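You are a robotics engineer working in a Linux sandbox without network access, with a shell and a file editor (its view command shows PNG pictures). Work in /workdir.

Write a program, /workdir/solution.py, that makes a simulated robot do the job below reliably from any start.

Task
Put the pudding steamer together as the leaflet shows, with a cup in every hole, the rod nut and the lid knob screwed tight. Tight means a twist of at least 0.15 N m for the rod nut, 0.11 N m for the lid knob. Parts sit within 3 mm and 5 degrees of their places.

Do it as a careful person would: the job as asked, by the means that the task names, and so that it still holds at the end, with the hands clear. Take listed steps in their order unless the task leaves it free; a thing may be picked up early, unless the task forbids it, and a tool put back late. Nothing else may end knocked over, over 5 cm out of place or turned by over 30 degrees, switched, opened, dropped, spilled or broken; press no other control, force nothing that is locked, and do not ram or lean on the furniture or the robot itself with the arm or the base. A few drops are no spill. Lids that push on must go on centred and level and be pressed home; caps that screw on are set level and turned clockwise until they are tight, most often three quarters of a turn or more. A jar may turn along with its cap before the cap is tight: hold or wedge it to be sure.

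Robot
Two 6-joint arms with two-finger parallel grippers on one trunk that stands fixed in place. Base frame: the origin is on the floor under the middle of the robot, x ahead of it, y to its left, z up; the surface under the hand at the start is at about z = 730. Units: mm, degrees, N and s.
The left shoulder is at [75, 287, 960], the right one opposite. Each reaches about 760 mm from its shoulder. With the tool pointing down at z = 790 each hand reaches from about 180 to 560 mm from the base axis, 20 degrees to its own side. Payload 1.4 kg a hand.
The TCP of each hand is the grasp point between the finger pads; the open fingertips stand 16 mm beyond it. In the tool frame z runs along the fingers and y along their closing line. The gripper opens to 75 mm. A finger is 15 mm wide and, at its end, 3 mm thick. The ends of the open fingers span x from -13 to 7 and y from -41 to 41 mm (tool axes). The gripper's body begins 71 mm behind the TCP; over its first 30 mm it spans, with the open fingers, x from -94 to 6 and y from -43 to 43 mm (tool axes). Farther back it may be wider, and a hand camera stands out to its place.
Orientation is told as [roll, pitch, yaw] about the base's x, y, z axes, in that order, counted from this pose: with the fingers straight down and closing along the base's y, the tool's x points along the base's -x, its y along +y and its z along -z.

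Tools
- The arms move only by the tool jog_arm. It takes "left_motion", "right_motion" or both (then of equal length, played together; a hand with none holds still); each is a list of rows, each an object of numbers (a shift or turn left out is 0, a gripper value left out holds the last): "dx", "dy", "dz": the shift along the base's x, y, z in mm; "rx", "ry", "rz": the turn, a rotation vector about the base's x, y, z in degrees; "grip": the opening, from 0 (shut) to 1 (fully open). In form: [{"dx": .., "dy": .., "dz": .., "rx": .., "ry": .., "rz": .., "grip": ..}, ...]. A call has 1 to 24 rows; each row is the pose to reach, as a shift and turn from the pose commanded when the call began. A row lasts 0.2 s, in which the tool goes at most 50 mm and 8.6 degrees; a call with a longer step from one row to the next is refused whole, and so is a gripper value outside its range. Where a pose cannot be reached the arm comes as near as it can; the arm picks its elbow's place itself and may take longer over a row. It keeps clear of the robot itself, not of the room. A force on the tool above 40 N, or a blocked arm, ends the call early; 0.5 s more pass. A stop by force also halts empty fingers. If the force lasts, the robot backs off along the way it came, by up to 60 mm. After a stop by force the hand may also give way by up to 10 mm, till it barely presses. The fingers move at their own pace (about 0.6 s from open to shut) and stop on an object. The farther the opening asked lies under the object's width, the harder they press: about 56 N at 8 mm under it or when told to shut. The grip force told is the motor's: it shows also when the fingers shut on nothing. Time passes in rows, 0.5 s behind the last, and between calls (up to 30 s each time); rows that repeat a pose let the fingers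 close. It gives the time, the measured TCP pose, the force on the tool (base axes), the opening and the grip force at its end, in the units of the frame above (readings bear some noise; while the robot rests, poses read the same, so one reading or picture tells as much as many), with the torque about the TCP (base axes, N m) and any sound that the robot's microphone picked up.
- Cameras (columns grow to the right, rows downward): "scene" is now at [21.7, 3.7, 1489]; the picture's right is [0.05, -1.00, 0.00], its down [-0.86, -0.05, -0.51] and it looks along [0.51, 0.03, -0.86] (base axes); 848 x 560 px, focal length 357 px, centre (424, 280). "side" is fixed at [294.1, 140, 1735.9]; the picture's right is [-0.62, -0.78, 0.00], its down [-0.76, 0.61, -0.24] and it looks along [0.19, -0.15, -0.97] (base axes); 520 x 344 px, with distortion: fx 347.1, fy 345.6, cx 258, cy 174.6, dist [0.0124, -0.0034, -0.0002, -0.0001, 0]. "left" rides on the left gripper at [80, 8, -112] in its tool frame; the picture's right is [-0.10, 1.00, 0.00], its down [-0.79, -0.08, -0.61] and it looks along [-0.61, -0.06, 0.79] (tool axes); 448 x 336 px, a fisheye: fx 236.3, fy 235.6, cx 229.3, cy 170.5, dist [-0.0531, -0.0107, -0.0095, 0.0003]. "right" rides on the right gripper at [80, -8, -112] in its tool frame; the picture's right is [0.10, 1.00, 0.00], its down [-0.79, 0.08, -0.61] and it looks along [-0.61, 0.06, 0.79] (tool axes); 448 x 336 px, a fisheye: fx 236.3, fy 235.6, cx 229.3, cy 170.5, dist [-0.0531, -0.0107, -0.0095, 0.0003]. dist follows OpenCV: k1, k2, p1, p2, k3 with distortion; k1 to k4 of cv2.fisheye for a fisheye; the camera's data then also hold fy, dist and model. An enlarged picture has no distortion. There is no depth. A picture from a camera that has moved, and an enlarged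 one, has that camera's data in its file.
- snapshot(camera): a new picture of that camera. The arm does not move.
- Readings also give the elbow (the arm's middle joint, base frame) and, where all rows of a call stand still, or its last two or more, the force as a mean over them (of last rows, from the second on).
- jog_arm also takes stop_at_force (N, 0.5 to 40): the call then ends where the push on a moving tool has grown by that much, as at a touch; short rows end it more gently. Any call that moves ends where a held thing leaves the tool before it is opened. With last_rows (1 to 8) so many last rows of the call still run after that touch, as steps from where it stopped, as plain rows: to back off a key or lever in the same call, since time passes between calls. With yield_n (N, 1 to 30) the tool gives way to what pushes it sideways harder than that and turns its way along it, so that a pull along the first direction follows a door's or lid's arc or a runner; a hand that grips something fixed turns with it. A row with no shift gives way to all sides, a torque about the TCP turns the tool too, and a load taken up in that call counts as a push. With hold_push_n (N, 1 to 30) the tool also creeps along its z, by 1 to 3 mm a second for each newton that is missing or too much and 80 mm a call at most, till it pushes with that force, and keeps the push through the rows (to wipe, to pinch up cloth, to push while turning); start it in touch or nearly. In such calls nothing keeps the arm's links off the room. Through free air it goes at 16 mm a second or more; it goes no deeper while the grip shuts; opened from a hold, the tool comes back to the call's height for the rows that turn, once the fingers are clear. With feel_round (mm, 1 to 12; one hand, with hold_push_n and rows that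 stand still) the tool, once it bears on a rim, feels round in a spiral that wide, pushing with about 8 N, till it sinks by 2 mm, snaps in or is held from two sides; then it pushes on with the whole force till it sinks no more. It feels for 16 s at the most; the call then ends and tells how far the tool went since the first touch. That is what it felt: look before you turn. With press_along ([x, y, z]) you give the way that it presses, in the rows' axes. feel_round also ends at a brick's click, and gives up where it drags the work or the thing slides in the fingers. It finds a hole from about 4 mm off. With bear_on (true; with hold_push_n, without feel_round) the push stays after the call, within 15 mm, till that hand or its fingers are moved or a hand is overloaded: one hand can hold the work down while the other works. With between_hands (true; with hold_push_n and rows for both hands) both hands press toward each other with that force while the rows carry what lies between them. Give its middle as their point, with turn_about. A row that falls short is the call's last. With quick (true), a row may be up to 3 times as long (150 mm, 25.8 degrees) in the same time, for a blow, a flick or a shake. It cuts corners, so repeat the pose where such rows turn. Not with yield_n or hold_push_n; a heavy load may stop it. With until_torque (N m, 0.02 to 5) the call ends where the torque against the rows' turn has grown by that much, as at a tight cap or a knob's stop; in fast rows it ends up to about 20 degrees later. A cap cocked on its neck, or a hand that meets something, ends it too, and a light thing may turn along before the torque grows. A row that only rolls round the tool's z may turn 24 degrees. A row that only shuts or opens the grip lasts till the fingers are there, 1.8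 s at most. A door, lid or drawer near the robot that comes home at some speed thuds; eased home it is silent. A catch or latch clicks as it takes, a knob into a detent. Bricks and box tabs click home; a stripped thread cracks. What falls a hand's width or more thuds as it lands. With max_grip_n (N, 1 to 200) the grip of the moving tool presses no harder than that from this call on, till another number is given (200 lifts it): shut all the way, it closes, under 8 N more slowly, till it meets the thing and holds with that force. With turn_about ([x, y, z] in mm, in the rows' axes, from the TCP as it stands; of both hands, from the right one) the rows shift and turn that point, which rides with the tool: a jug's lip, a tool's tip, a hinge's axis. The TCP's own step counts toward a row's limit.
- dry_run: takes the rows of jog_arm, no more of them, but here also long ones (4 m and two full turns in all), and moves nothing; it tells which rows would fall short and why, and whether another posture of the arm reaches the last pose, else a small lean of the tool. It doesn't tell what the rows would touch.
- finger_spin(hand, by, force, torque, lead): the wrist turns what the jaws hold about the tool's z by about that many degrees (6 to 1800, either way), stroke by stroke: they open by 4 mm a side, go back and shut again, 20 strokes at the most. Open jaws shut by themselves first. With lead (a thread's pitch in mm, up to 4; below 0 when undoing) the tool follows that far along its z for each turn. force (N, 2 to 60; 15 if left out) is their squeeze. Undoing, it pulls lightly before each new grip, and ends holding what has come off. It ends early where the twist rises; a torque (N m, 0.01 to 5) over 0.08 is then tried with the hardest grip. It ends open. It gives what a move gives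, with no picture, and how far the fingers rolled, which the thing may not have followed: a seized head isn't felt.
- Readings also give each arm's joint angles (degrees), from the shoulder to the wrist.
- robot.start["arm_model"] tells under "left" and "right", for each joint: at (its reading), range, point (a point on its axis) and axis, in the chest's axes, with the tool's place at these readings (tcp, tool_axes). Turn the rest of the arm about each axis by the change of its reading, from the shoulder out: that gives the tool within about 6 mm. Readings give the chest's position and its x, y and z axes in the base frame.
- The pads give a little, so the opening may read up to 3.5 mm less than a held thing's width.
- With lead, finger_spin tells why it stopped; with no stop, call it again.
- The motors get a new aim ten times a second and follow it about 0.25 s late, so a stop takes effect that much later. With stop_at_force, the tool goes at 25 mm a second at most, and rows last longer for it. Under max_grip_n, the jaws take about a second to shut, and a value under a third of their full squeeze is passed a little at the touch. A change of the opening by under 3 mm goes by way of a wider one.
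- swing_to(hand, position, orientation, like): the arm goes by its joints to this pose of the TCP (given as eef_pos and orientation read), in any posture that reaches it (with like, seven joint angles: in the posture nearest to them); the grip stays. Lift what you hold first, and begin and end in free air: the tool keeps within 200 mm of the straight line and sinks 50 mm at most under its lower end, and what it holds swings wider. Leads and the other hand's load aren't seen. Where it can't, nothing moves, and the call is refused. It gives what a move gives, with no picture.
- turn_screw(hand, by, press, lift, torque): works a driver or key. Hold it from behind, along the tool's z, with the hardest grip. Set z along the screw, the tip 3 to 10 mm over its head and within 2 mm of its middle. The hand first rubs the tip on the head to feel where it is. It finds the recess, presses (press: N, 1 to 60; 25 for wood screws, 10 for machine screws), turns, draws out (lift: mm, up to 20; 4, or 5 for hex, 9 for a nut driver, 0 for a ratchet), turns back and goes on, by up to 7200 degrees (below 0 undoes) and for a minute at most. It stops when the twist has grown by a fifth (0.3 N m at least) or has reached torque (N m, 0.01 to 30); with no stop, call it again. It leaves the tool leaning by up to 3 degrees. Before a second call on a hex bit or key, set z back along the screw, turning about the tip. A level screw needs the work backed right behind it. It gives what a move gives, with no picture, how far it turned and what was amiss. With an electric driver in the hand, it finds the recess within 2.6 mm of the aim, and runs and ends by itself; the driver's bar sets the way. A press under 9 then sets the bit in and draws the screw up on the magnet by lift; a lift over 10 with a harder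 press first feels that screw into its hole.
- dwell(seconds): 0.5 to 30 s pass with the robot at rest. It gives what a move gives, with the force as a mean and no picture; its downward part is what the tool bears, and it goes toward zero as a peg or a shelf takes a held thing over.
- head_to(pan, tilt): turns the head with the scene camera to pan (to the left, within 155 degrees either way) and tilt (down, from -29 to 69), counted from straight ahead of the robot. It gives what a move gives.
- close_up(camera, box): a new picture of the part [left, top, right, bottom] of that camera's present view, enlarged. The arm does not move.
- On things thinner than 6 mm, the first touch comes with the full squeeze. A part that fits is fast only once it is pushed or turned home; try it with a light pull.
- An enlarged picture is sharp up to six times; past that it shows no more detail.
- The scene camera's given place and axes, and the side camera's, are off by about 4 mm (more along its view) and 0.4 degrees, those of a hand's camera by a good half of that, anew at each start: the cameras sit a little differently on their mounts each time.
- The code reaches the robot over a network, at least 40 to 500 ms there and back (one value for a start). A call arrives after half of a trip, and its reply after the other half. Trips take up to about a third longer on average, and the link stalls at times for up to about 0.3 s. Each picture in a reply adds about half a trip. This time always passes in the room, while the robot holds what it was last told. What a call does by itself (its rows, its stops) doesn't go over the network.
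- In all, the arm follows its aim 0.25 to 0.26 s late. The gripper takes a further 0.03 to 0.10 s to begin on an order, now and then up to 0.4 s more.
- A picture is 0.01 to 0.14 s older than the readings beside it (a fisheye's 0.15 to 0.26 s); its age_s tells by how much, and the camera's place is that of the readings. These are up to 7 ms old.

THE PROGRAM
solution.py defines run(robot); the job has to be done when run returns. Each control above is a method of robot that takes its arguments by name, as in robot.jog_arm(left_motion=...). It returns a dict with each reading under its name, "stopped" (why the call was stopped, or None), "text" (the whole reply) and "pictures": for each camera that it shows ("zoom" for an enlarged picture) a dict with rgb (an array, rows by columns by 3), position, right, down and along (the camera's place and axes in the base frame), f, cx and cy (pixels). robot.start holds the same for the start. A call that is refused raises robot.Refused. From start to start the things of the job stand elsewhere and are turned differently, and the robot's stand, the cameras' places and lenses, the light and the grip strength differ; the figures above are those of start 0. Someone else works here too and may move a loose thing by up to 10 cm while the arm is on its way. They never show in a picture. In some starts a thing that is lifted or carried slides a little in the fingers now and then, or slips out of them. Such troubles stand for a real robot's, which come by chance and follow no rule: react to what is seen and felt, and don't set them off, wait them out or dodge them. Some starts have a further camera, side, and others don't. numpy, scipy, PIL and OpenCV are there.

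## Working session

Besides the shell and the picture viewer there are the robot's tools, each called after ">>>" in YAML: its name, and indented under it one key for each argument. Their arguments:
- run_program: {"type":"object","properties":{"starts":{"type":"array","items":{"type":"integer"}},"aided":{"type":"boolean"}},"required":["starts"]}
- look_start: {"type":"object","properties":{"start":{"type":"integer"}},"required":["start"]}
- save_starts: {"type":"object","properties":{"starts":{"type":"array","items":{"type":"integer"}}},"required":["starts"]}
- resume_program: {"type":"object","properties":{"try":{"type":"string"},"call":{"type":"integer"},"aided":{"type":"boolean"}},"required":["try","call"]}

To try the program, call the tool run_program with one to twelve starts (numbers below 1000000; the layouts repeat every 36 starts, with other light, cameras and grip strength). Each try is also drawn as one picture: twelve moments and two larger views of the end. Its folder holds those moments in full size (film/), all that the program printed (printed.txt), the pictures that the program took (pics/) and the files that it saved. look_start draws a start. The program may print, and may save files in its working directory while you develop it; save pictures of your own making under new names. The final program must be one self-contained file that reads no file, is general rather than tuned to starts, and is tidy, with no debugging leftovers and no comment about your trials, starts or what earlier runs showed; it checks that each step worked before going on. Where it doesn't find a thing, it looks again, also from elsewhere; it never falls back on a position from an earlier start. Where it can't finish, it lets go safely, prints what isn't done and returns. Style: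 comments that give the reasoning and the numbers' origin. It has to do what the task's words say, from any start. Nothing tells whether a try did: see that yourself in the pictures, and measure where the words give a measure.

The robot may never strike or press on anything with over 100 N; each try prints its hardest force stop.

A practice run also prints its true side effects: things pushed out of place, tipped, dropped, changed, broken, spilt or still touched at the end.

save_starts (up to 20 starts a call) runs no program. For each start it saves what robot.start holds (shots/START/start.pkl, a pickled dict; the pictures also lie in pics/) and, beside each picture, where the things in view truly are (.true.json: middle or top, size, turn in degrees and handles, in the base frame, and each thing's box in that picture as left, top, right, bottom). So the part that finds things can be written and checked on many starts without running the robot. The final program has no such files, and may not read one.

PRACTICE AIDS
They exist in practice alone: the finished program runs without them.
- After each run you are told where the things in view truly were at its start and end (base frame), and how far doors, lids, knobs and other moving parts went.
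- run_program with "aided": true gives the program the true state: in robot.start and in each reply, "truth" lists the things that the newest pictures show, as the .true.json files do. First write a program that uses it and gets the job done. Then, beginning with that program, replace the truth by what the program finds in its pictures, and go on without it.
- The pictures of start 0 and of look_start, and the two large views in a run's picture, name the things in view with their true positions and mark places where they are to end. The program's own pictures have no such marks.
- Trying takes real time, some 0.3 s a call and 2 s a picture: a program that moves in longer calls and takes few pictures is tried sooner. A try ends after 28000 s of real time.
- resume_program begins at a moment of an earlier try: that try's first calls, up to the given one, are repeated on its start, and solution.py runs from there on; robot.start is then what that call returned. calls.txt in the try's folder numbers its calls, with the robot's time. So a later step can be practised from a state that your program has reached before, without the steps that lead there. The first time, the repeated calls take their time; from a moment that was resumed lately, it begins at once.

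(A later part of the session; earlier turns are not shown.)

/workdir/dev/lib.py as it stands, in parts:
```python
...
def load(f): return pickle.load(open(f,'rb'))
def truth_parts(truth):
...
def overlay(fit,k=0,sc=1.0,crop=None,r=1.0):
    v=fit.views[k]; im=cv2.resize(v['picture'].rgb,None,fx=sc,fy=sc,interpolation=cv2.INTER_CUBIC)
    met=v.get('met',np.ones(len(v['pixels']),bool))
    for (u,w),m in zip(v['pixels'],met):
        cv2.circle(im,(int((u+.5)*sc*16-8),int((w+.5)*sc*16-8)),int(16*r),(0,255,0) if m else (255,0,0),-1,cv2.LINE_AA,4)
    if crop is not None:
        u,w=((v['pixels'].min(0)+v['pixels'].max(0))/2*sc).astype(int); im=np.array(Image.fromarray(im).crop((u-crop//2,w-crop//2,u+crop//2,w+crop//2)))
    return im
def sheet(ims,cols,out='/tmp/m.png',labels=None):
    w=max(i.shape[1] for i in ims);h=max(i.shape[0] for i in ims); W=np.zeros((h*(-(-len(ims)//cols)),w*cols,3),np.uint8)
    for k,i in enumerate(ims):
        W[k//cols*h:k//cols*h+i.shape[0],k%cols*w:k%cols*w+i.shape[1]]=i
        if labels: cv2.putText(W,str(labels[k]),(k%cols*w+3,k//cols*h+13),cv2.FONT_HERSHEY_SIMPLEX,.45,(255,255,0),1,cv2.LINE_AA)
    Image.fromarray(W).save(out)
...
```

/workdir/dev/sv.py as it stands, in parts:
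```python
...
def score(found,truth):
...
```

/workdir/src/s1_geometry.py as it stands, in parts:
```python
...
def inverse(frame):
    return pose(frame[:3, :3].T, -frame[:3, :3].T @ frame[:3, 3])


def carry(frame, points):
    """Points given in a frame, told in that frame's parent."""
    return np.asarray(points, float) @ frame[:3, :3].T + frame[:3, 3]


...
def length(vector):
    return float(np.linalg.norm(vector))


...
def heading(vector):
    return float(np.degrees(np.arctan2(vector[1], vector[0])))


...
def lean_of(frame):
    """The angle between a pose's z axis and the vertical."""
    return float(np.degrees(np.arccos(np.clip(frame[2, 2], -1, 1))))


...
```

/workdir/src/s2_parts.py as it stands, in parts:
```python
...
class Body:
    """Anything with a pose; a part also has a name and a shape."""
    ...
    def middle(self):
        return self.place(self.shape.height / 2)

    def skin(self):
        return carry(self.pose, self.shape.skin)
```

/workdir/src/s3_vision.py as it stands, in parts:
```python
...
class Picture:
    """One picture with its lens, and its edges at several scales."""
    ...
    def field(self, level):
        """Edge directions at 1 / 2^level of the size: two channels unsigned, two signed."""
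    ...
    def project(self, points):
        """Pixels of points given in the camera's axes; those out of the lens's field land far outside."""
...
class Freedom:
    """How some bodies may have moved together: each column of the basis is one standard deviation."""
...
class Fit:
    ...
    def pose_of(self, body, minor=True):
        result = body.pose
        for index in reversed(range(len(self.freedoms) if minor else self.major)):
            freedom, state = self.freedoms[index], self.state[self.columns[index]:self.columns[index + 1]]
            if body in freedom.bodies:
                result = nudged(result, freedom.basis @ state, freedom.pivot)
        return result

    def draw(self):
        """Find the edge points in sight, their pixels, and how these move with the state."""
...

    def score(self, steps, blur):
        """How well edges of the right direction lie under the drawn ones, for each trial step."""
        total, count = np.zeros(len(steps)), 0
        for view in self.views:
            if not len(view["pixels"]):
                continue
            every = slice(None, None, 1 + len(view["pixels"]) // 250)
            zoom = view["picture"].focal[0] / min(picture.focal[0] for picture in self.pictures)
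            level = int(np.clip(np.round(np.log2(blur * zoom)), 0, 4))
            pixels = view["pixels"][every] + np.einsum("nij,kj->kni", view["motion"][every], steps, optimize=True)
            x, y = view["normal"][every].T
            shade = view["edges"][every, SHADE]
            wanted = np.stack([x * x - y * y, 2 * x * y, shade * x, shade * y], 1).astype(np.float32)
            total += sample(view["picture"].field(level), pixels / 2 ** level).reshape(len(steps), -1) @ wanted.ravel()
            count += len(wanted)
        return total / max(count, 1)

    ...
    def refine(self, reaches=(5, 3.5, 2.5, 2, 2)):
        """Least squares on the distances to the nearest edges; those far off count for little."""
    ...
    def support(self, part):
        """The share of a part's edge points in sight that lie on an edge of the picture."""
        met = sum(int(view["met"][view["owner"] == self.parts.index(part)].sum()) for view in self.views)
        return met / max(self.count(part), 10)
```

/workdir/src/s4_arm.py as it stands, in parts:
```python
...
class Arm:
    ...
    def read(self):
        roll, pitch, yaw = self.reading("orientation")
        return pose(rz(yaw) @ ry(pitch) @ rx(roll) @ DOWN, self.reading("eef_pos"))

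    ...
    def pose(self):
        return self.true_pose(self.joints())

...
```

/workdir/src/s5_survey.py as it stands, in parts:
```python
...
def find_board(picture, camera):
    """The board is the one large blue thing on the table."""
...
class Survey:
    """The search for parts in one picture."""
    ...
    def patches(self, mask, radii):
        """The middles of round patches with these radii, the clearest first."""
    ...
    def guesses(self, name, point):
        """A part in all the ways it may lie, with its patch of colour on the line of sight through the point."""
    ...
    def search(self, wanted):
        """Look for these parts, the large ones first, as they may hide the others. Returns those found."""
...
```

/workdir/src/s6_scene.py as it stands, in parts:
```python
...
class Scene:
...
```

```bash
cd /workdir/dev; rm -f /tmp/m.png; python sv.py 44
```

```text
       pan [698.75  41.54 764.65] 0 [0.68 0.  ]
       pan [698.74  41.54 764.65] 0 [0.65 0.  ]
       pan [698.66  41.58 764.65] 0 [0.82 0.  ]
       pan [698.74  41.54 764.65] 0 [0.65 0.  ]
       lid [688.53  36.26 790.  ] 0 [0.46 0.01]
       footed tier [709.8   55.43 788.7 ] 0 [0.13 0.21]
       footed tier [701.71  33.65 788.7 ] 0 [0.12 0.23]
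       footed tier [697.59  33.61 788.7 ] 0 [0.14 0.26]
       footed tier [700.82  31.27 788.7 ] 0 [0.12 0.24]
       flat tier [720.8   29.92 750.  ] 0 [0.1 0.3]
       flat tier [733.45  60.74 750.  ] 0 [0.11 0.26]
       flat tier [722.37  29.57 750.  ] 0 [0.11 0.29]
       flat tier [727.14  31.88 750.  ] 0 [0.11 0.26]
       flat tier [727.37  31.9  750.  ] 0 [0.09 0.26]
    pan [698.66  41.58 764.65] 0 [0.82]
       lid [700.46 267.17 790.  ] 0 [0.55 0.  ]
       footed tier [716.85 274.17 796.27] 9 [0.15 0.15]
       footed tier [716.78 274.21 796.28] 9 [0.14 0.15]
       footed tier [716.78 274.13 796.33] 9 [0.14 0.16]
       footed tier [723.85 277.39 788.7 ] 0 [0.09 0.14]
       flat tier [748.58 290.42 750.  ] 0 [0.11 0.21]
       flat tier [748.05 289.45 750.  ] 0 [0.09 0.21]
       flat tier [748.36 290.3  750.  ] 0 [0.09 0.21]
       flat tier [779.55 288.59 750.  ] 0 [0.14 0.3 ]
    lid [700.46 267.17 790.  ] 0 [0.55]
       lid [491.97  -0.24 790.  ] 0 [0.19 0.  ]
       footed tier [519.43   6.57 788.88] 0 [0.95 0.  ]
       footed tier [519.44   6.57 788.88] 0 [0.95 0.  ]
       footed tier [519.43   6.57 788.88] 0 [0.95 0.  ]
       footed tier [519.43   6.57 788.88] 0 [0.95 0.  ]
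       flat tier [535.33   6.24 750.  ] 0 [0.19 0.01]
       flat tier [535.3   6.2 750. ] 0 [0.19 0.01]
       flat tier [535.48   6.23 750.  ] 0 [0.19 0.01]
       flat tier [535.28   6.25 750.  ] 0 [0.19 0.01]
    footed tier [519.43   6.57 788.88] 0 [0.95]
       lid [ 660.2  -176.52  790.  ] 0 [0.12 0.  ]
       flat tier [ 701.75 -180.96  750.  ] 0 [0.87 0.  ]
       flat tier [ 701.75 -180.96  750.  ] 0 [0.87 0.  ]
       flat tier [ 701.72 -180.95  750.  ] 0 [0.87 0.  ]
       flat tier [ 701.75 -180.96  750.  ] 0 [0.87 0.  ]
    flat tier [ 701.75 -180.96  750.  ] 0 [0.87]
       lid [889.33 -30.31 778.  ] 0 [0.41 0.  ]
    lid [889.33 -30.31 778.  ] 0 [0.41]
       lid [889.55  86.46 778.  ] 0 [0.35 0.04]
    lid [889.55  86.46 778.  ] 0 [0.31]
       lid [887.76 169.3  778.  ] 0 [0.37 0.04]
    lid [887.76 169.3  778.  ] 0 [0.33]
       lid [478.79 431.72 790.  ] 0 [0.3 0. ]
    lid [478.79 431.72 790.  ] 0 [0.1]
       lid [654.66 429.51 790.  ] 0 [0.44 0.  ]
    lid [654.66 429.51 790.  ] 0 [0.24]
       lid [858.08 273.57 790.  ] 0 [0.28 0.12]
    lid [858.08 273.57 790.  ] 0 [-0.04]
       lid [352.58 229.16 778.  ] 0 [0.14 0.1 ]
    lid [352.58 229.16 778.  ] 0 [-0.16]
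       lid [452.08 357.55 790.  ] 0 [0.19 0.  ]
    lid [452.08 357.55 790.  ] 0 [0.19]
       lid [428.58 196.84 790.  ] 0 [0.23 0.  ]
    lid [428.58 196.84 790.  ] 0 [0.03]
       lid [501.87 141.85 790.  ] 0 [0.19 0.01]
    lid [501.87 141.85 790.  ] 0 [0.18]
       lid [549.81 286.06 790.  ] 0 [0.18 0.33]
    lid [549.81 286.06 790.  ] 0 [-0.15]
       lid [458.39 277.27 790.  ] 0 [0.23 0.  ]
    lid [458.39 277.27 790.  ] 0 [0.23]
       lid [862.59 413.79 778.  ] 0 [0.35 0.  ]
    lid [862.59 413.79 778.  ] 0 [0.35]
       lid [ 569.59 -361.1   778.  ] 0 [0.25 0.  ]
    lid [ 569.59 -361.1   778.  ] 0 [0.25]
       lid [ 519.14 -254.28  790.  ] 0 [0.13 0.26]
    lid [ 519.14 -254.28  790.  ] 0 [-0.12]
       lid [658.71 112.62 790.  ] 0 [0.13 0.  ]
    lid [658.71 112.62 790.  ] 0 [0.13]
       lid [522.47 208.8  790.  ] 0 [0.25 0.08]
    lid [522.47 208.8  790.  ] 0 [0.17]
       lid [352.37 312.24 778.  ] 0 [0.39 0.46]
    lid [352.37 312.24 778.  ] 0 [-0.26]
       lid [ 640.03 -341.38  790.  ] 0 [0.14 0.  ]
    lid [ 640.03 -341.38  790.  ] 0 [-0.06]
       lid [ 358.35 -120.69  778.  ] 0 [0.1  0.05]
    lid [ 358.35 -120.69  778.  ] 0 [-0.16]
       nut [ 462.49 -219.67  751.29] 3 [0.95 0.  ]
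       nut [ 462.47 -219.51  750.85] 0 [0.96 0.  ]
       nut [ 462.35 -219.63  751.14] 2 [0.95 0.  ]
       nut [ 462.51 -219.65  751.28] 3 [0.94 0.  ]
       nut [ 462.5  -219.69  751.27] 3 [0.95 0.  ]
    nut [ 462.47 -219.51  750.85] 0 [0.96]
       cup [534.76 160.76 757.9 ] 1 [0.82 0.  ]
       cup [534.75 160.76 757.92] 1 [0.82 0.  ]
       cup [534.84 160.77 757.65] 0 [0.87 0.  ]
       cup [534.77 160.7  757.89] 1 [0.86 0.  ]
       knob [546.05 170.54 757.65] 80 [0.46 0.33]
       knob [523.05 155.63 755.6 ] 0 [0.2  0.61]
       knob [540.06 170.38 759.  ] 96 [0.44 0.31]
       knob [548.55 170.47 757.59] 78 [0.37 0.36]
       knob [542.53 174.35 757.74] 82 [0.32 0.38]
       tube [534.56 158.74 753.14] 81 [0.32 0.55]
       tube [511.47 165.11 762.  ] 0 [0.17 0.8 ]
       tube [544.94 169.71 759.07] 59 [0.37 0.44]
       tube [552.27 165.41 755.92] 108 [0.37 0.48]
       tube [545.38 171.57 757.39] 66 [0.37 0.5 ]
    cup [534.84 160.77 757.65] 0 [0.87]
       cup [568.98 242.16 757.65] 0 [0.82 0.  ]
       cup [575.7  246.83 764.31] 58 [0.48 0.  ]
       cup [568.83 242.14 757.86] 1 [0.87 0.  ]
       cup [575.03 246.84 762.79] 22 [0.4 0. ]
       knob [576.41 253.5  757.9 ] 85 [0.45 0.31]
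       knob [576.37 253.49 757.91] 85 [0.41 0.31]
       knob [577.14 253.48 758.31] 92 [0.51 0.32]
       knob [578.49 254.7  755.6 ] 0 [0.29 0.32]
       knob [576.25 253.53 757.89] 85 [0.45 0.32]
       tube [566.82 232.75 762.92] 35 [0.38 0.65]
       tube [572.77 253.79 762.  ] 0 [0.26 0.51]
       tube [567.14 232.61 762.88] 36 [0.39 0.65]
       tube [559.17 227.76 763.45] 17 [0.27 0.75]
       tube [586.89 247.74 755.01] 105 [0.32 0.45]
    cup [568.83 242.14 757.86] 1 [0.87]
       cup [567.85 323.06 757.79] 0 [0.91 0.  ]
       cup [567.83 323.05 757.87] 1 [0.88 0.  ]
       cup [566.98 325.34 764.78] 45 [0.46 0.  ]
       cup [572.33 322.52 764.5 ] 37 [0.41 0.  ]
       cup [567.94 323.16 757.65] 0 [0.89 0.  ]
       knob [573.48 334.88 758.93] 95 [0.45 0.31]
       knob [572.09 328.57 758.97] 51 [0.39 0.35]
       knob [570.44 332.8  759.32] 40 [0.39 0.36]
       knob [575.22 337.18 755.6 ] 0 [0.27 0.33]
       knob [576.53 335.78 757.51] 77 [0.51 0.31]
       tube [566.23 336.39 762.  ] 0 [0.27 0.55]
       tube [586.64 335.43 750.57] 88 [0.35 0.41]
       tube [578.48 323.63 758.65] 61 [0.33 0.49]
       tube [578.74 322.15 758.9 ] 60 [0.37 0.5 ]
       tube [583.49 323.22 756.91] 68 [0.42 0.53]
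    cup [567.85 323.06 757.79] 0 [0.91]
       cup [486.92 322.16 757.65] 0 [0.92 0.  ]
       cup [492.31 326.63 764.64] 53 [0.44 0.  ]
       cup [485.02 321.14 760.25] 10 [0.59 0.  ]
       cup [484.82 320.82 760.51] 11 [0.57 0.  ]
       knob [494.31 335.09 757.64] 80 [0.45 0.36]
       knob [491.27 334.34 757.99] 89 [0.51 0.34]
       knob [491.37 334.46 757.98] 88 [0.52 0.34]
       knob [492.37 335.94 755.6 ] 0 [0.26 0.35]
       knob [491.11 334.35 757.98] 89 [0.52 0.33]
       tube [502.74 329.57 752.7 ] 98 [0.34 0.46]
       tube [503.49 330.72 753.11] 99 [0.41 0.46]
       tube [489.63 334.18 762.  ] 0 [0.23 0.52]
       tube [495.8  332.81 759.62] 57 [0.39 0.43]
       tube [494.69 334.91 757.83] 64 [0.49 0.46]
    cup [486.92 322.16 757.65] 0 [0.92]
       cup [458.19 154.62 763.05] 26 [0.43 0.  ]
       cup [458.76 152.83 757.65] 0 [0.87 0.  ]
       cup [459.44 151.74 759.85] 16 [0.6 0. ]
       cup [458.33 154.49 761.4 ] 19 [0.48 0.  ]
       knob [470.34 162.13 757.98] 89 [0.47 0.37]
       knob [452.03 148.51 759.04] 50 [0.43 0.58]
       knob [451.87 148.58 759.07] 49 [0.36 0.58]
       knob [464.27 153.52 757.58] 78 [0.5  0.35]
       knob [464.32 165.12 755.6 ] 0 [0.31 0.38]
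       tube [468.59 162.51 759.93] 55 [0.37 0.47]
       tube [474.76 157.48 755.5 ] 107 [0.28 0.48]
       tube [449.94 165.05 763.1 ] 32 [0.26 0.8 ]
       tube [445.97 141.43 756.  ] 0 [0.22 0.78]
       tube [469.14 164.25 756.94] 68 [0.36 0.5 ]
    cup [458.76 152.83 757.65] 0 [0.87]
       cup [415.37 250.13 752.78] 48 [0.49 0.  ]
       cup [416.46 250.45 752.35] 35 [0.48 0.  ]
       cup [414.03 245.61 752.61] 39 [0.49 0.  ]
       cup [416.08 252.16 752.73] 50 [0.55 0.  ]
       cup [416.03 247.02 745.65] 0 [0.44 0.  ]
       knob [413.63 261.4  745.2 ] 67 [0.33 0.47]
       knob [418.2  257.61 746.  ] 90 [0.47 0.31]
       knob [418.13 257.56 746.1 ] 91 [0.46 0.31]
       knob [415.43 258.76 743.6 ] 0 [0.29 0.36]
       tube [415.04 256.66 750.  ] 0 [0.24 0.52]
       tube [415.61 258.12 741.31] 80 [0.4  0.44]
       tube [416.26 247.54 746.14] 63 [0.38 0.47]
       tube [419.66 252.94 744.1 ] 71 [0.3  0.42]
       tube [430.39 259.35 739.65] 85 [0.26 0.48]
    cup [416.03 247.02 745.65] 0 [0.44]
       cup [366.19 420.98 752.34] 35 [0.26 0.  ]
       cup [367.08 420.9  752.56] 38 [0.34 0.  ]
       cup [364.58 420.96 751.47] 27 [0.24 0.  ]
       cup [367.75 419.21 753.88] 82 [0.32 0.  ]
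       cup [375.39 423.24 745.65] 0 [0.22 0.  ]
       knob [365.31 419.07 745.75] 25 [0.23 0.03]
       knob [369.62 418.23 747.22] 31 [0.19 0.  ]
       knob [365.83 418.09 747.35] 38 [0.17 0.03]
       knob [365.26 418.98 745.87] 25 [0.23 0.03]
       knob [364.39 420.02 743.6 ] 0 [0.21 0.04]
       tube [377.64 440.83 710.68] 65 [0.48 0.32]
       tube [362.35 412.7  741.2 ] 80 [0.31 0.45]
       tube [373.04 431.38 737.42] 92 [0.36 0.22]
       tube [367.93 418.37 730.63] 70 [0.34 0.45]
       tube [355.31 427.11 742.5 ] 0 [0.22 0.69]
    cup [367.08 420.9  752.56] 38 [0.28]
       cup [ 439.95 -117.04  745.65] 0 [0.28 0.  ]
       cup [ 438.17 -117.43  757.08] 48 [0.24 0.  ]
       cup [ 424.27 -107.44  757.17] 97 [0.3  0.01]
       cup [ 437.39 -116.84  756.47] 47 [0.24 0.  ]
       cup [ 424.55 -107.26  757.25] 97 [0.33 0.  ]
       knob [ 435.24 -113.82  746.43] 20 [0.5 0. ]
       knob [ 433.17 -113.72  746.1 ] 16 [0.44 0.  ]
       knob [ 432.97 -113.9   745.89] 15 [0.45 0.  ]
       knob [ 434.96 -113.49  743.6 ] 0 [0.79 0.  ]
       tube [ 441.63 -110.69  742.25] 94 [0.38 0.16]
       tube [ 436.22 -105.11  744.72] 69 [0.34 0.41]
       tube [ 434.37 -110.57  750.  ] 0 [0.12 0.17]
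       tube [ 429.35 -119.7   742.08] 102 [0.31 0.49]
       tube [ 441.55 -110.66  742.39] 94 [0.36 0.16]
    knob [ 434.96 -113.49  743.6 ] 0 [0.79]
       cup [358.71 330.56 750.8 ] 47 [0.19 0.  ]
       cup [366.25 337.74 745.65] 0 [0.09 0.03]
       cup [353.95 324.11 748.29] 53 [0.19 0.  ]
       cup [350.84 304.05 746.08] 67 [0.42 0.53]
       cup [353.7  324.22 747.98] 53 [0.2 0. ]
       tube [367.07 319.8  750.  ] 0 [0.12 0.04]
       tube [357.4  312.98 744.59] 24 [0.29 0.62]
       tube [357.43 310.85 749.65] 24 [0.34 0.62]
       tube [358.92 315.2  739.59] 24 [0.3  0.64]
       tube [379.05 344.93 708.68] 65 [0.49 0.15]
    tube [379.05 344.93 708.68] 65 [0.29]
       cup [693.62 -47.82 769.74] 100 [0.39 0.  ]
       cup [690.84 -43.18 763.52] 66 [0.27 0.08]
       cup [710.71 -35.74 764.62] 75 [0.23 0.31]
       cup [700.46 -47.04 764.48] 74 [0.25 0.  ]
       cup [702.67 -53.03 757.65] 0 [0.13 0.  ]
       tube [700.99 -55.94 762.  ] 0 [0.19 0.15]
       tube [711.54 -45.68 750.9 ] 87 [0.21 0.33]
       tube [711.96 -57.17 757.4 ] 66 [0.35 0.2 ]
       tube [712.97 -45.39 750.03] 90 [0.19 0.33]
       tube [707.38 -45.16 752.04] 84 [0.48 0.35]
    cup [693.62 -47.82 769.74] 100 [0.24]
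       cup [ 576.34 -217.77  762.54] 21 [0.13 0.  ]
       cup [ 567.52 -228.93  764.71] 52 [0.09 0.  ]
       cup [ 577.86 -217.98  762.35] 20 [0.13 0.  ]
       cup [ 593.88 -220.12  757.65] 0 [0.11 0.  ]
       cup [ 582.18 -245.38  764.13] 33 [0.14 0.  ]
       tube [ 572.58 -229.26  762.01] 0 [0.73 0.  ]
       tube [ 572.58 -229.25  762.02] 0 [0.7 0. ]
       tube [ 572.61 -229.25  762.  ] 0 [0.72 0.  ]
       tube [ 572.56 -229.23  762.02] 0 [0.73 0.  ]
    tube [ 572.58 -229.26  762.01] 0 [0.73]
       cup [700.58 139.12 757.65] 0 [0.07 0.  ]
       cup [703.89 126.36 763.27] 68 [0.36 0.01]
       cup [687.99 129.84 764.58] 74 [0.23 0.03]
       cup [686.73 129.96 764.65] 75 [0.22 0.04]
       cup [702.13 130.15 764.79] 75 [0.29 0.  ]
    cup [703.89 126.36 763.27] 68 [0.29]
       cup [849.3 389.  751.8] 64 [0.57 0.11]
       cup [833.8  378.14 752.14] 60 [0.31 0.45]
       cup [832.65 377.78 752.45] 37 [0.21 0.11]
       cup [844.83 402.76 753.34] 79 [0.28 0.  ]
       cup [842.28 391.55 745.65] 0 [0.22 0.  ]
    cup [849.3 389.  751.8] 64 [0.41]
       cup [823.79 405.83 758.15] 102 [0.26 0.02]
       cup [839.62 391.42 745.65] 0 [0.26 0.15]
       cup [817.32 384.57 752.79] 49 [0.32 0.03]
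       cup [827.8  378.1  752.17] 60 [0.32 0.4 ]
       cup [826.11 389.   751.84] 64 [0.5  0.05]
    cup [826.11 389.   751.84] 64 [0.39]
       cup [866.44 378.28 752.15] 60 [0.33 0.4 ]
       cup [863.36 379.38 752.5 ] 38 [0.24 0.04]
       cup [867.13 378.27 752.17] 60 [0.34 0.4 ]
       cup [859.2  389.02 751.8 ] 64 [0.55 0.17]
       cup [865.25 391.86 745.65] 0 [0.23 0.04]
    cup [859.2  389.02 751.8 ] 64 [0.32]
       cup [ 554.51 -305.34  752.66] 53 [0.2 0.3]
       cup [ 541.42 -311.11  752.72] 50 [0.33 0.18]
       cup [ 541.53 -311.01  752.75] 50 [0.3  0.19]
       cup [ 552.78 -305.16  752.67] 53 [0.29 0.32]
       cup [ 547.82 -337.52  745.65] 0 [0.17 0.  ]
    cup [ 547.82 -337.52  745.65] 0 [0.17]
       cup [ 696.57 -296.81  751.47] 69 [0.45 0.17]
       cup [ 695.11 -292.65  753.64] 81 [0.32 0.08]
       cup [ 698.01 -295.25  752.58] 54 [0.31 0.07]
       cup [ 706.93 -303.9   755.56] 90 [0.28 0.  ]
       cup [ 723.35 -299.46  745.65] 0 [0.22 0.23]
    cup [ 696.57 -296.81  751.47] 69 [0.23]
       cup [869.5  -83.73 750.81] 23 [0.26 0.  ]
       cup [870.97 -84.02 749.99] 18 [0.24 0.01]
       cup [870.05 -74.07 750.09] 18 [0.32 0.09]
       cup [875.58 -79.48 745.65] 0 [0.22 0.01]
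    cup [875.58 -79.48 745.65] 0 [0.22]
       cup [497.53 410.03 745.65] 0 [0.24 0.4 ]
       cup [525.46 406.92 751.43] 66 [0.24 0.18]
       cup [501.88 407.28 752.8 ] 46 [0.25 0.27]
       cup [517.6  376.71 752.2 ] 60 [0.35 0.49]
       cup [495.14 411.93 752.8 ] 45 [0.29 0.56]
    cup [525.46 406.92 751.43] 66 [-0.]
       cup [887.61 283.31 757.03] 96 [0.36 0.01]
       cup [889.89 287.06 751.89] 30 [0.24 0.01]
       cup [890.79 286.6  752.08] 32 [0.25 0.02]
       cup [878.57 286.83 745.65] 0 [0.24 0.  ]
       cup [885.35 289.07 750.91] 23 [0.26 0.01]
    cup [878.57 286.83 745.65] 0 [0.24]
       cup [ 552.92 -305.13  752.68] 53 [0.26 0.38]
       cup [ 562.71 -310.45  751.26] 68 [0.33 0.17]
       cup [ 554.97 -336.55  745.65] 0 [0.17 0.3 ]
       cup [ 554.57 -305.32  752.64] 53 [0.24 0.33]
       cup [ 562.34 -332.73  759.22] 109 [0.31 0.08]
    cup [ 562.71 -310.45  751.26] 68 [0.1]
       cup [ 669.07 -301.48  753.27] 78 [0.26 0.09]
       cup [ 663.81 -297.27  752.15] 72 [0.42 0.21]
       cup [ 691.43 -300.6   751.85] 63 [0.38 0.21]
       cup [ 667.75 -304.93  754.25] 85 [0.3  0.05]
       cup [ 665.03 -299.87  745.65] 0 [0.22 0.11]
    cup [ 663.81 -297.27  752.15] 72 [0.15]
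       cup [765.6  391.45 745.65] 0 [0.19 0.  ]
       cup [761.75 377.81 752.18] 60 [0.39 0.  ]
       cup [761.32 377.84 752.19] 60 [0.4 0. ]
       cup [737.73 372.69 759.42] 111 [0.41 0.19]
       cup [767.35 388.49 751.69] 65 [0.48 0.  ]
    cup [767.35 388.49 751.69] 65 [0.42]
       cup [794.08 377.99 752.15] 60 [0.34 0.15]
       cup [778.54 395.15 745.65] 0 [0.24 0.12]
       cup [789.09 374.7  756.91] 34 [0.22 0.  ]
       cup [802.55 378.04 752.12] 60 [0.36 0.2 ]
       cup [804.84 388.73 751.78] 64 [0.52 0.08]
    cup [804.84 388.73 751.78] 64 [0.39]
44 14s [4.84 2.83] rms 2.4 pan0.82 lid0.55 foo0.95 fla0.87 lid0.41 lid0.31 lid0.33 lid0.10 lid0.24 lid-0.04 lid-0.16 lid0.19 lid0.03 lid0.18 lid-0.15 lid0.23 lid0.35 lid0.25 lid-0.12 lid0.13 lid0.17 lid-0.26 lid-0.06 lid-0.16 nut0.96 cup0.87 cup0.87 cup0.91 cup0.92 cup0.87 cup0.44 cup0.28 kno0.79 tub0.29 cup0.24 tub0.73 cup0.29 cup0.41 cup0.39 cup0.32 cup0.17 cup0.23 cup0.22 cup-0.00 cup0.24 cup0.10 cup0.15 cup0.42 cup0.39
       flat tier[2.91 0.21 0.  ] lean 0/0; cup[-5.81 -0.81 -5.35] lean 0/70; lid[-0.38  4.34 -1.  ] lean 0/0
```

```bash
cd /workdir/dev; cat > /tmp/a.py <<'E'
from lib import *
import glob
ims=[];lab=[]
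for k in (39,44,48,52,53,55,51,46):
    d=load(glob.glob(f'/workdir/runs/*_start{k}/survey.pkl')[0]); m=Picture(d['mosaic'])
    for t in truth_parts(d['truth']):
        if t.tilt>50:
            u,v=m.project(carry(inverse(m.pose),t.centre)).astype(int)
            ims.append(cv2.resize(np.array(Image.fromarray(m.rgb).crop((u-80,v-80,u+80,v+80))),None,fx=2,fy=2,interpolation=cv2.INTER_CUBIC)); lab.append(f'{k} {t.name} {t.tilt} {t.centre}')
sheet(ims,4,labels=lab)
E
rm -f /tmp/m.png; PYTHONPATH=. python /tmp/a.py
```

```text
Traceback (most recent call last):
  File "/tmp/a.py", line 1, in <module>
    from lib import *
  File "/workdir/dev/lib.py", line 4, in <module>
    exec(compile(open(_f).read(),_f,'exec'))
    ~~~~^^^^^^^^^^^^^^^^^^^^^^^^^^^^^^^^^^^^
  File "/workdir/src/s1_geometry.py", line 3, in <module>
    import cv2
ModuleNotFoundError: No module named 'cv2'
```

View /tmp/m.png

```text
The path /tmp/m.png does not exist. Please provide a valid path.
```

```bash
cd /workdir/dev; echo $PYTHONPATH; cp /tmp/a.py a.py; python a.py
```

```text
(no output)
```

View /tmp/m.png

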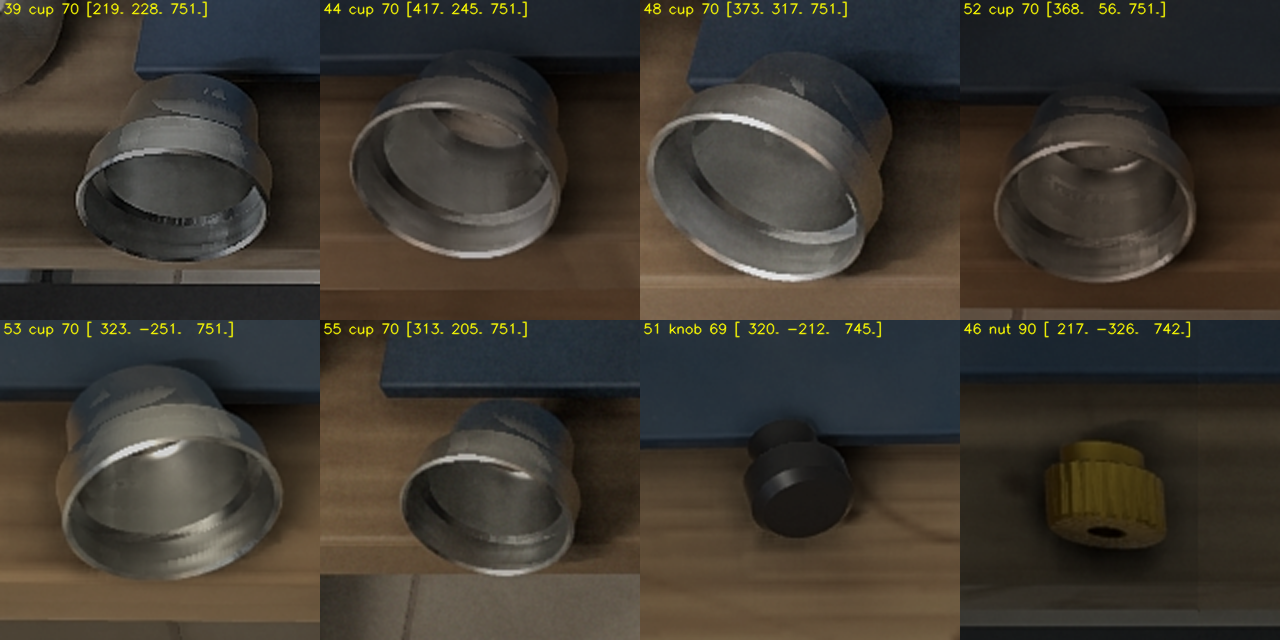

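```bash
cd /workdir/dev; cat > a.py <<'E'
from lib import *
import glob
def rest(name,lean,head,xy,ground):
    sh=SHAPES[name]; R=rz(head)@ry(lean); a=np.radians(lean); low=(sh.outline[:,1]*np.cos(a)-sh.outline[:,0]*np.sin(a)).min(); m=R@(UP*sh.height/2)
    return pose(R,[xy[0]-m[0],xy[1]-m[1],ground-low])
ims=[];lab=[]
for k in (39,44,48,52,53,55,51,46):
    d=load(glob.glob(f'/workdir/runs/*_start{k}/survey.pkl')[0]); m=Picture(dict(d['mosaic'],rgb=d['mosaic']['rgb']*(130/d['mosaic']['rgb'].mean()))); m.rgb=np.uint8(m.rgb.clip(0,255)); cam=Body(m.pose)
    b=find_board(Picture(d['wide']),cam)
    for t in truth_parts(d['truth']):
        if t.tilt>50:
            p=Body(rest(t.name,t.tilt,180,t.centre,730),t.name)
            f=Fit([m],cam,[p],[Freedom([p],[6,6,0,0,3,10],p.middle())]).search().refine(); p.pose=f.pose_of(p)
            print(k,t.name,p.middle(),lean_of(p.pose),heading(p.pose[:3,2]),f.support(p),'gap to board',carry(inverse(b.pose),p.skin())[:,0].max()+170, 'low', p.skin()[:,2].min())
            ims.append(overlay(f,0,2,320)); lab.append(f'{k} {t.name} {t.tilt} {t.centre}')
sheet(ims,4,labels=lab)
E
rm -f /tmp/m.png; python a.py
```

```text
39 cup [220.12 221.91 751.72] 69.52606250207327 -177.52986958561635 0.9026548672566371 gap to board -5.858324542611086 low 730.1044336558476
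44 cup [422.88 248.33 751.72] 69.02208029980139 178.1919455668679 0.8278688524590164 gap to board -4.614288055943177 low 730.2171104635454
48 cup [375.3  320.46 751.72] 68.68979324460234 170.00366241910604 0.8547008547008547 gap to board 3.5605787216718454 low 730.2923628581021
52 cup [366.13  62.11 751.72] 70.21062460948528 -179.0768675991432 0.8114754098360656 gap to board -2.032320343280219 low 729.9540650061929
53 cup [ 328.64 -250.23  751.72] 70.28945645774957 179.52003089912068 0.9 gap to board 0.006918267372157061 low 729.9369482281182
55 cup [314.53 199.37 751.72] 68.79356367412633 175.41495582739995 0.8823529411764706 gap to board -7.798566859014784 low 730.2687575506768
51 knob [ 322.2  -209.56  744.96] 70.24179623340184 -176.30746271899898 0.7319587628865979 gap to board 6.0500380457571055 low 730.0336555433837
46 nut [ 214.13 -320.86  742.4 ] 89.88451698728724 169.4551405594695 0.8441558441558441 gap to board -15.485860975623098 low 729.992265505711
```

View /tmp/m.png

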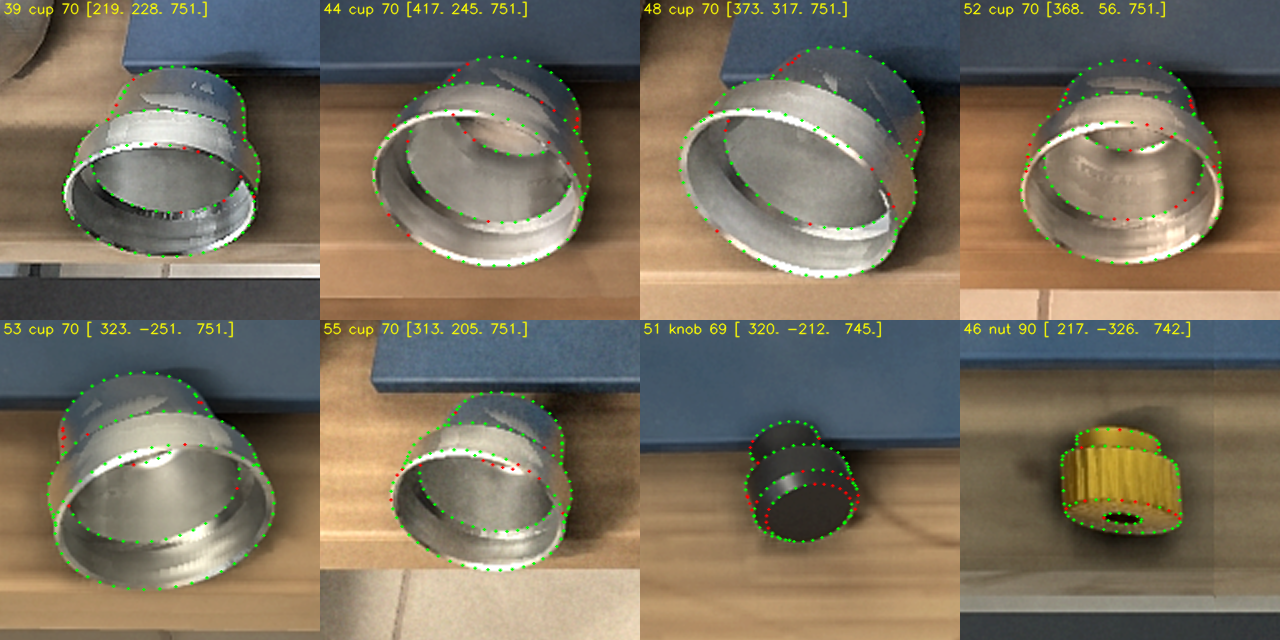

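```bash
cd /workdir/dev; cat > a.py <<'E'
from lib import *
import glob
for k in (44,52,51,46):
    d=load(glob.glob(f'/workdir/runs/*_start{k}/survey.pkl')[0]); m=Picture(dict(d['mosaic'],rgb=d['mosaic']['rgb']*(130/d['mosaic']['rgb'].mean()))); cam=Body(m.pose)
    S=Scene(None); b=S.board=find_board(Picture(d['wide']),cam); V=Survey(S,m,cam,[])
    t=[t for t in truth_parts(d['truth']) if t.tilt>50][0]
    want=V.eye+(t.centre-V.eye)*(742-V.eye[2])/(t.centre[2]-V.eye[2])
    seeds=[p for p,n in V.patches(V.brass if t.name=='nut' else V.grey,(11,) if t.name=='nut' else (8,15,24))]
    if not seeds: print(k,'no seeds'); continue
    point=min(seeds,key=lambda p:length(p-want)); print(k,t.name,'seed off',point-want)
    steps=np.array(list(itertools.product(np.arange(-12,13,2.0),repeat=2))); R=[]
    for part in V.guesses(t.name,point):
        fit=V.fit(part,[1,1,0,0,0,0]); fit.draw(); sc=fit.score(steps,3); R.append((round(sc.max(),2),round(lean_of(part.pose)),round(heading(part.pose[:3,2])),steps[sc.argmax()],part.middle()))
    R.sort(key=lambda r:-r[0])
    for i,r in enumerate(R):
        if i<4 or (abs(r[1]-t.tilt)<3 and abs(r[2])==180): print('   ',i,*r)
E
python a.py
```

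```text
44 cup seed off [1.29 5.6  0.  ]
    0 0.71 45 -105 [0. 8.] [412.85 247.06 752.8 ]
    1 0.69 45 -150 [4. 4.] [412.85 247.06 752.8 ]
    2 0.67 45 -120 [2. 6.] [412.85 247.06 752.8 ]
    3 0.66 69 -90 [-2.  6.] [415.73 248.9  751.5 ]
    19 0.58 69 180 [6. 0.] [415.73 248.9  751.5 ]
52 cup seed off [-2.63  6.83  0.  ]
    0 0.71 45 -90 [-6.  6.] [360.71  61.88 752.8 ]
    1 0.7 45 -75 [-8.  4.] [360.71  61.88 752.8 ]
    2 0.65 45 -105 [-4.  6.] [360.71  61.88 752.8 ]
    3 0.63 22 -120 [-4.  4.] [360.45  61.83 750.73]
    46 0.45 69 180 [ 4. -2.] [363.2   62.34 751.5 ]
51 knob seed off [2.46 1.1  0.  ]
    0 0.79 0 0 [-6.  0.] [ 319.73 -208.96  743.6 ]
    1 0.78 22 75 [-6. -2.] [ 318.77 -208.28  746.66]
    2 0.76 22 30 [-6. -2.] [ 318.77 -208.28  746.66]
    3 0.76 22 45 [-6. -2.] [ 318.77 -208.28  746.66]
    59 0.5 70 180 [6. 0.] [ 321.36 -210.13  744.9 ]
46 nut seed off [-2.05  6.23  0.  ]
    0 0.73 25 45 [-4. -4.] [ 213.83 -317.87  741.82]
    1 0.72 25 0 [-6. -2.] [ 213.83 -317.87  741.82]
    2 0.71 25 15 [-6. -2.] [ 213.83 -317.87  741.82]
    3 0.71 25 30 [-4. -4.] [ 213.83 -317.87  741.82]
    43 0.41 90 180 [2. 0.] [ 214.85 -319.6   742.4 ]
```

```bash
cd /workdir/dev; python - <<'E'
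import re
p='/workdir/src/s3_vision.py'; s=open(p).read()
s=s.replace('''    def score(self, steps, blur):
        """How well edges of the right direction lie under the drawn ones, for each trial step."""''','''    def score(self, steps, blur, shading=1.0):
        """How well edges of the right direction and shading lie under the drawn ones, for each trial step."""''')
s=s.replace('''shade = view["edges"][every, SHADE]''','''shade = shading * view["edges"][every, SHADE]''')
open(p,'w').write(s)
E
sed -i 's/sc=fit.score(steps,3)/sc=fit.score(steps,float(sys.argv[1]),0)/; s/np.arange(-12,13,2.0)/np.arange(-12,13,float(sys.argv[2]))/; s/if i<4/if i<2/' a.py; python a.py 3 2; python a.py 2 1.5
```

```text
44 cup seed off [1.29 5.6  0.  ]
    0 0.53 45 -150 [4. 4.] [412.85 247.06 752.8 ]
    1 0.51 45 -165 [4. 4.] [412.85 247.06 752.8 ]
    3 0.5 69 180 [6. 0.] [415.73 248.9  751.5 ]
52 cup seed off [-2.63  6.83  0.  ]
    0 0.58 180 -90 [0. 0.] [362.33  62.18 745.65]
    1 0.52 22 -135 [-4.  4.] [360.45  61.83 750.73]
    36 0.4 69 180 [ 0. -2.] [363.2   62.34 751.5 ]
51 knob seed off [2.46 1.1  0.  ]
    0 0.6 22 135 [-2. -2.] [ 318.77 -208.28  746.66]
    1 0.57 22 165 [0. 0.] [ 318.77 -208.28  746.66]
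    43 0.35 70 180 [2. 0.] [ 321.36 -210.13  744.9 ]
46 nut seed off [-2.05  6.23  0.  ]
    0 0.62 180 -90 [ 0. -4.] [ 214.45 -318.92  738.85]
    1 0.62 25 120 [ 2. -4.] [ 213.83 -317.87  741.82]
    40 0.36 90 180 [0. 0.] [ 214.85 -319.6   742.4 ]
44 cup seed off [1.29 5.6  0.  ]
    0 0.58 69 180 [7.5 0. ] [415.73 248.9  751.5 ]
    1 0.46 45 -150 [0.  4.5] [412.85 247.06 752.8 ]
52 cup seed off [-2.63  6.83  0.  ]
    0 0.54 180 -90 [0. 0.] [362.33  62.18 745.65]
    1 0.48 69 180 [ 1.5 -1.5] [363.2   62.34 751.5 ]
51 knob seed off [2.46 1.1  0.  ]
    0 0.54 22 135 [-3.  -1.5] [ 318.77 -208.28  746.66]
    1 0.52 22 150 [-3.  -1.5] [ 318.77 -208.28  746.66]
    18 0.44 70 180 [0. 0.] [ 321.36 -210.13  744.9 ]
46 nut seed off [-2.05  6.23  0.  ]
    0 0.58 25 120 [ 0. -3.] [ 213.83 -317.87  741.82]
    1 0.55 25 135 [ 0. -3.] [ 213.83 -317.87  741.82]
    40 0.34 90 180 [0. 0.] [ 214.85 -319.6   742.4 ]
```

```bash
cd /workdir/dev; cat > b.py <<'E'
from lib import *
import glob
ims=[];lab=[]
for k in (52,51,46):
    d=load(glob.glob(f'/workdir/runs/*_start{k}/survey.pkl')[0]); m=Picture(dict(d['mosaic'],rgb=d['mosaic']['rgb']*(130/d['mosaic']['rgb'].mean()))); cam=Body(m.pose); m.rgb=np.uint8(m.rgb.clip(0,255))
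    S=Scene(None); b=S.board=find_board(Picture(d['wide']),cam); V=Survey(S,m,cam,[])
    t=[t for t in truth_parts(d['truth']) if t.tilt>50][0]
    want=V.eye+(t.centre-V.eye)*(742-V.eye[2])/(t.centre[2]-V.eye[2])
    seeds=[p for p,n in V.patches(V.brass if t.name=='nut' else V.grey,(11,) if t.name=='nut' else (8,15,24))]
    point=min(seeds,key=lambda p:length(p-want))
    steps=np.array(list(itertools.product(np.arange(-12,13,1.5),repeat=2))); R=[]
    for part in V.guesses(t.name,point):
        fit=V.fit(part,[1,1,0,0,0,0]); fit.draw(); sc=fit.score(steps,2,0); fit.state=steps[sc.argmax()]; R.append((round(sc.max(),2),round(lean_of(part.pose)),round(heading(part.pose[:3,2])),fit))
    R.sort(key=lambda r:-r[0])
    for i,r in enumerate(R):
        if i<2 or (abs(r[1]-t.tilt)<3 and abs(r[2])==180): r[3].draw(); ims.append(overlay(r[3],0,2.5,320)); lab.append(f'{r[:3]} n={len(r[3].views[0]["pixels"])}')
    u,v=(r[3].views[0]['pixels'].mean(0)/2).astype(int); F=m.field(1)[v-32:v+32,u-32:u+32]; ims.append(cv2.resize(np.uint8(np.clip(128+127*np.dstack([F[...,0],F[...,1],0*F[...,0]]),0,255)),(320,320))); lab.append('')
sheet(ims,4,labels=lab)
E
rm -f /tmp/m.png; python b.py
```

```text
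(no output)
```

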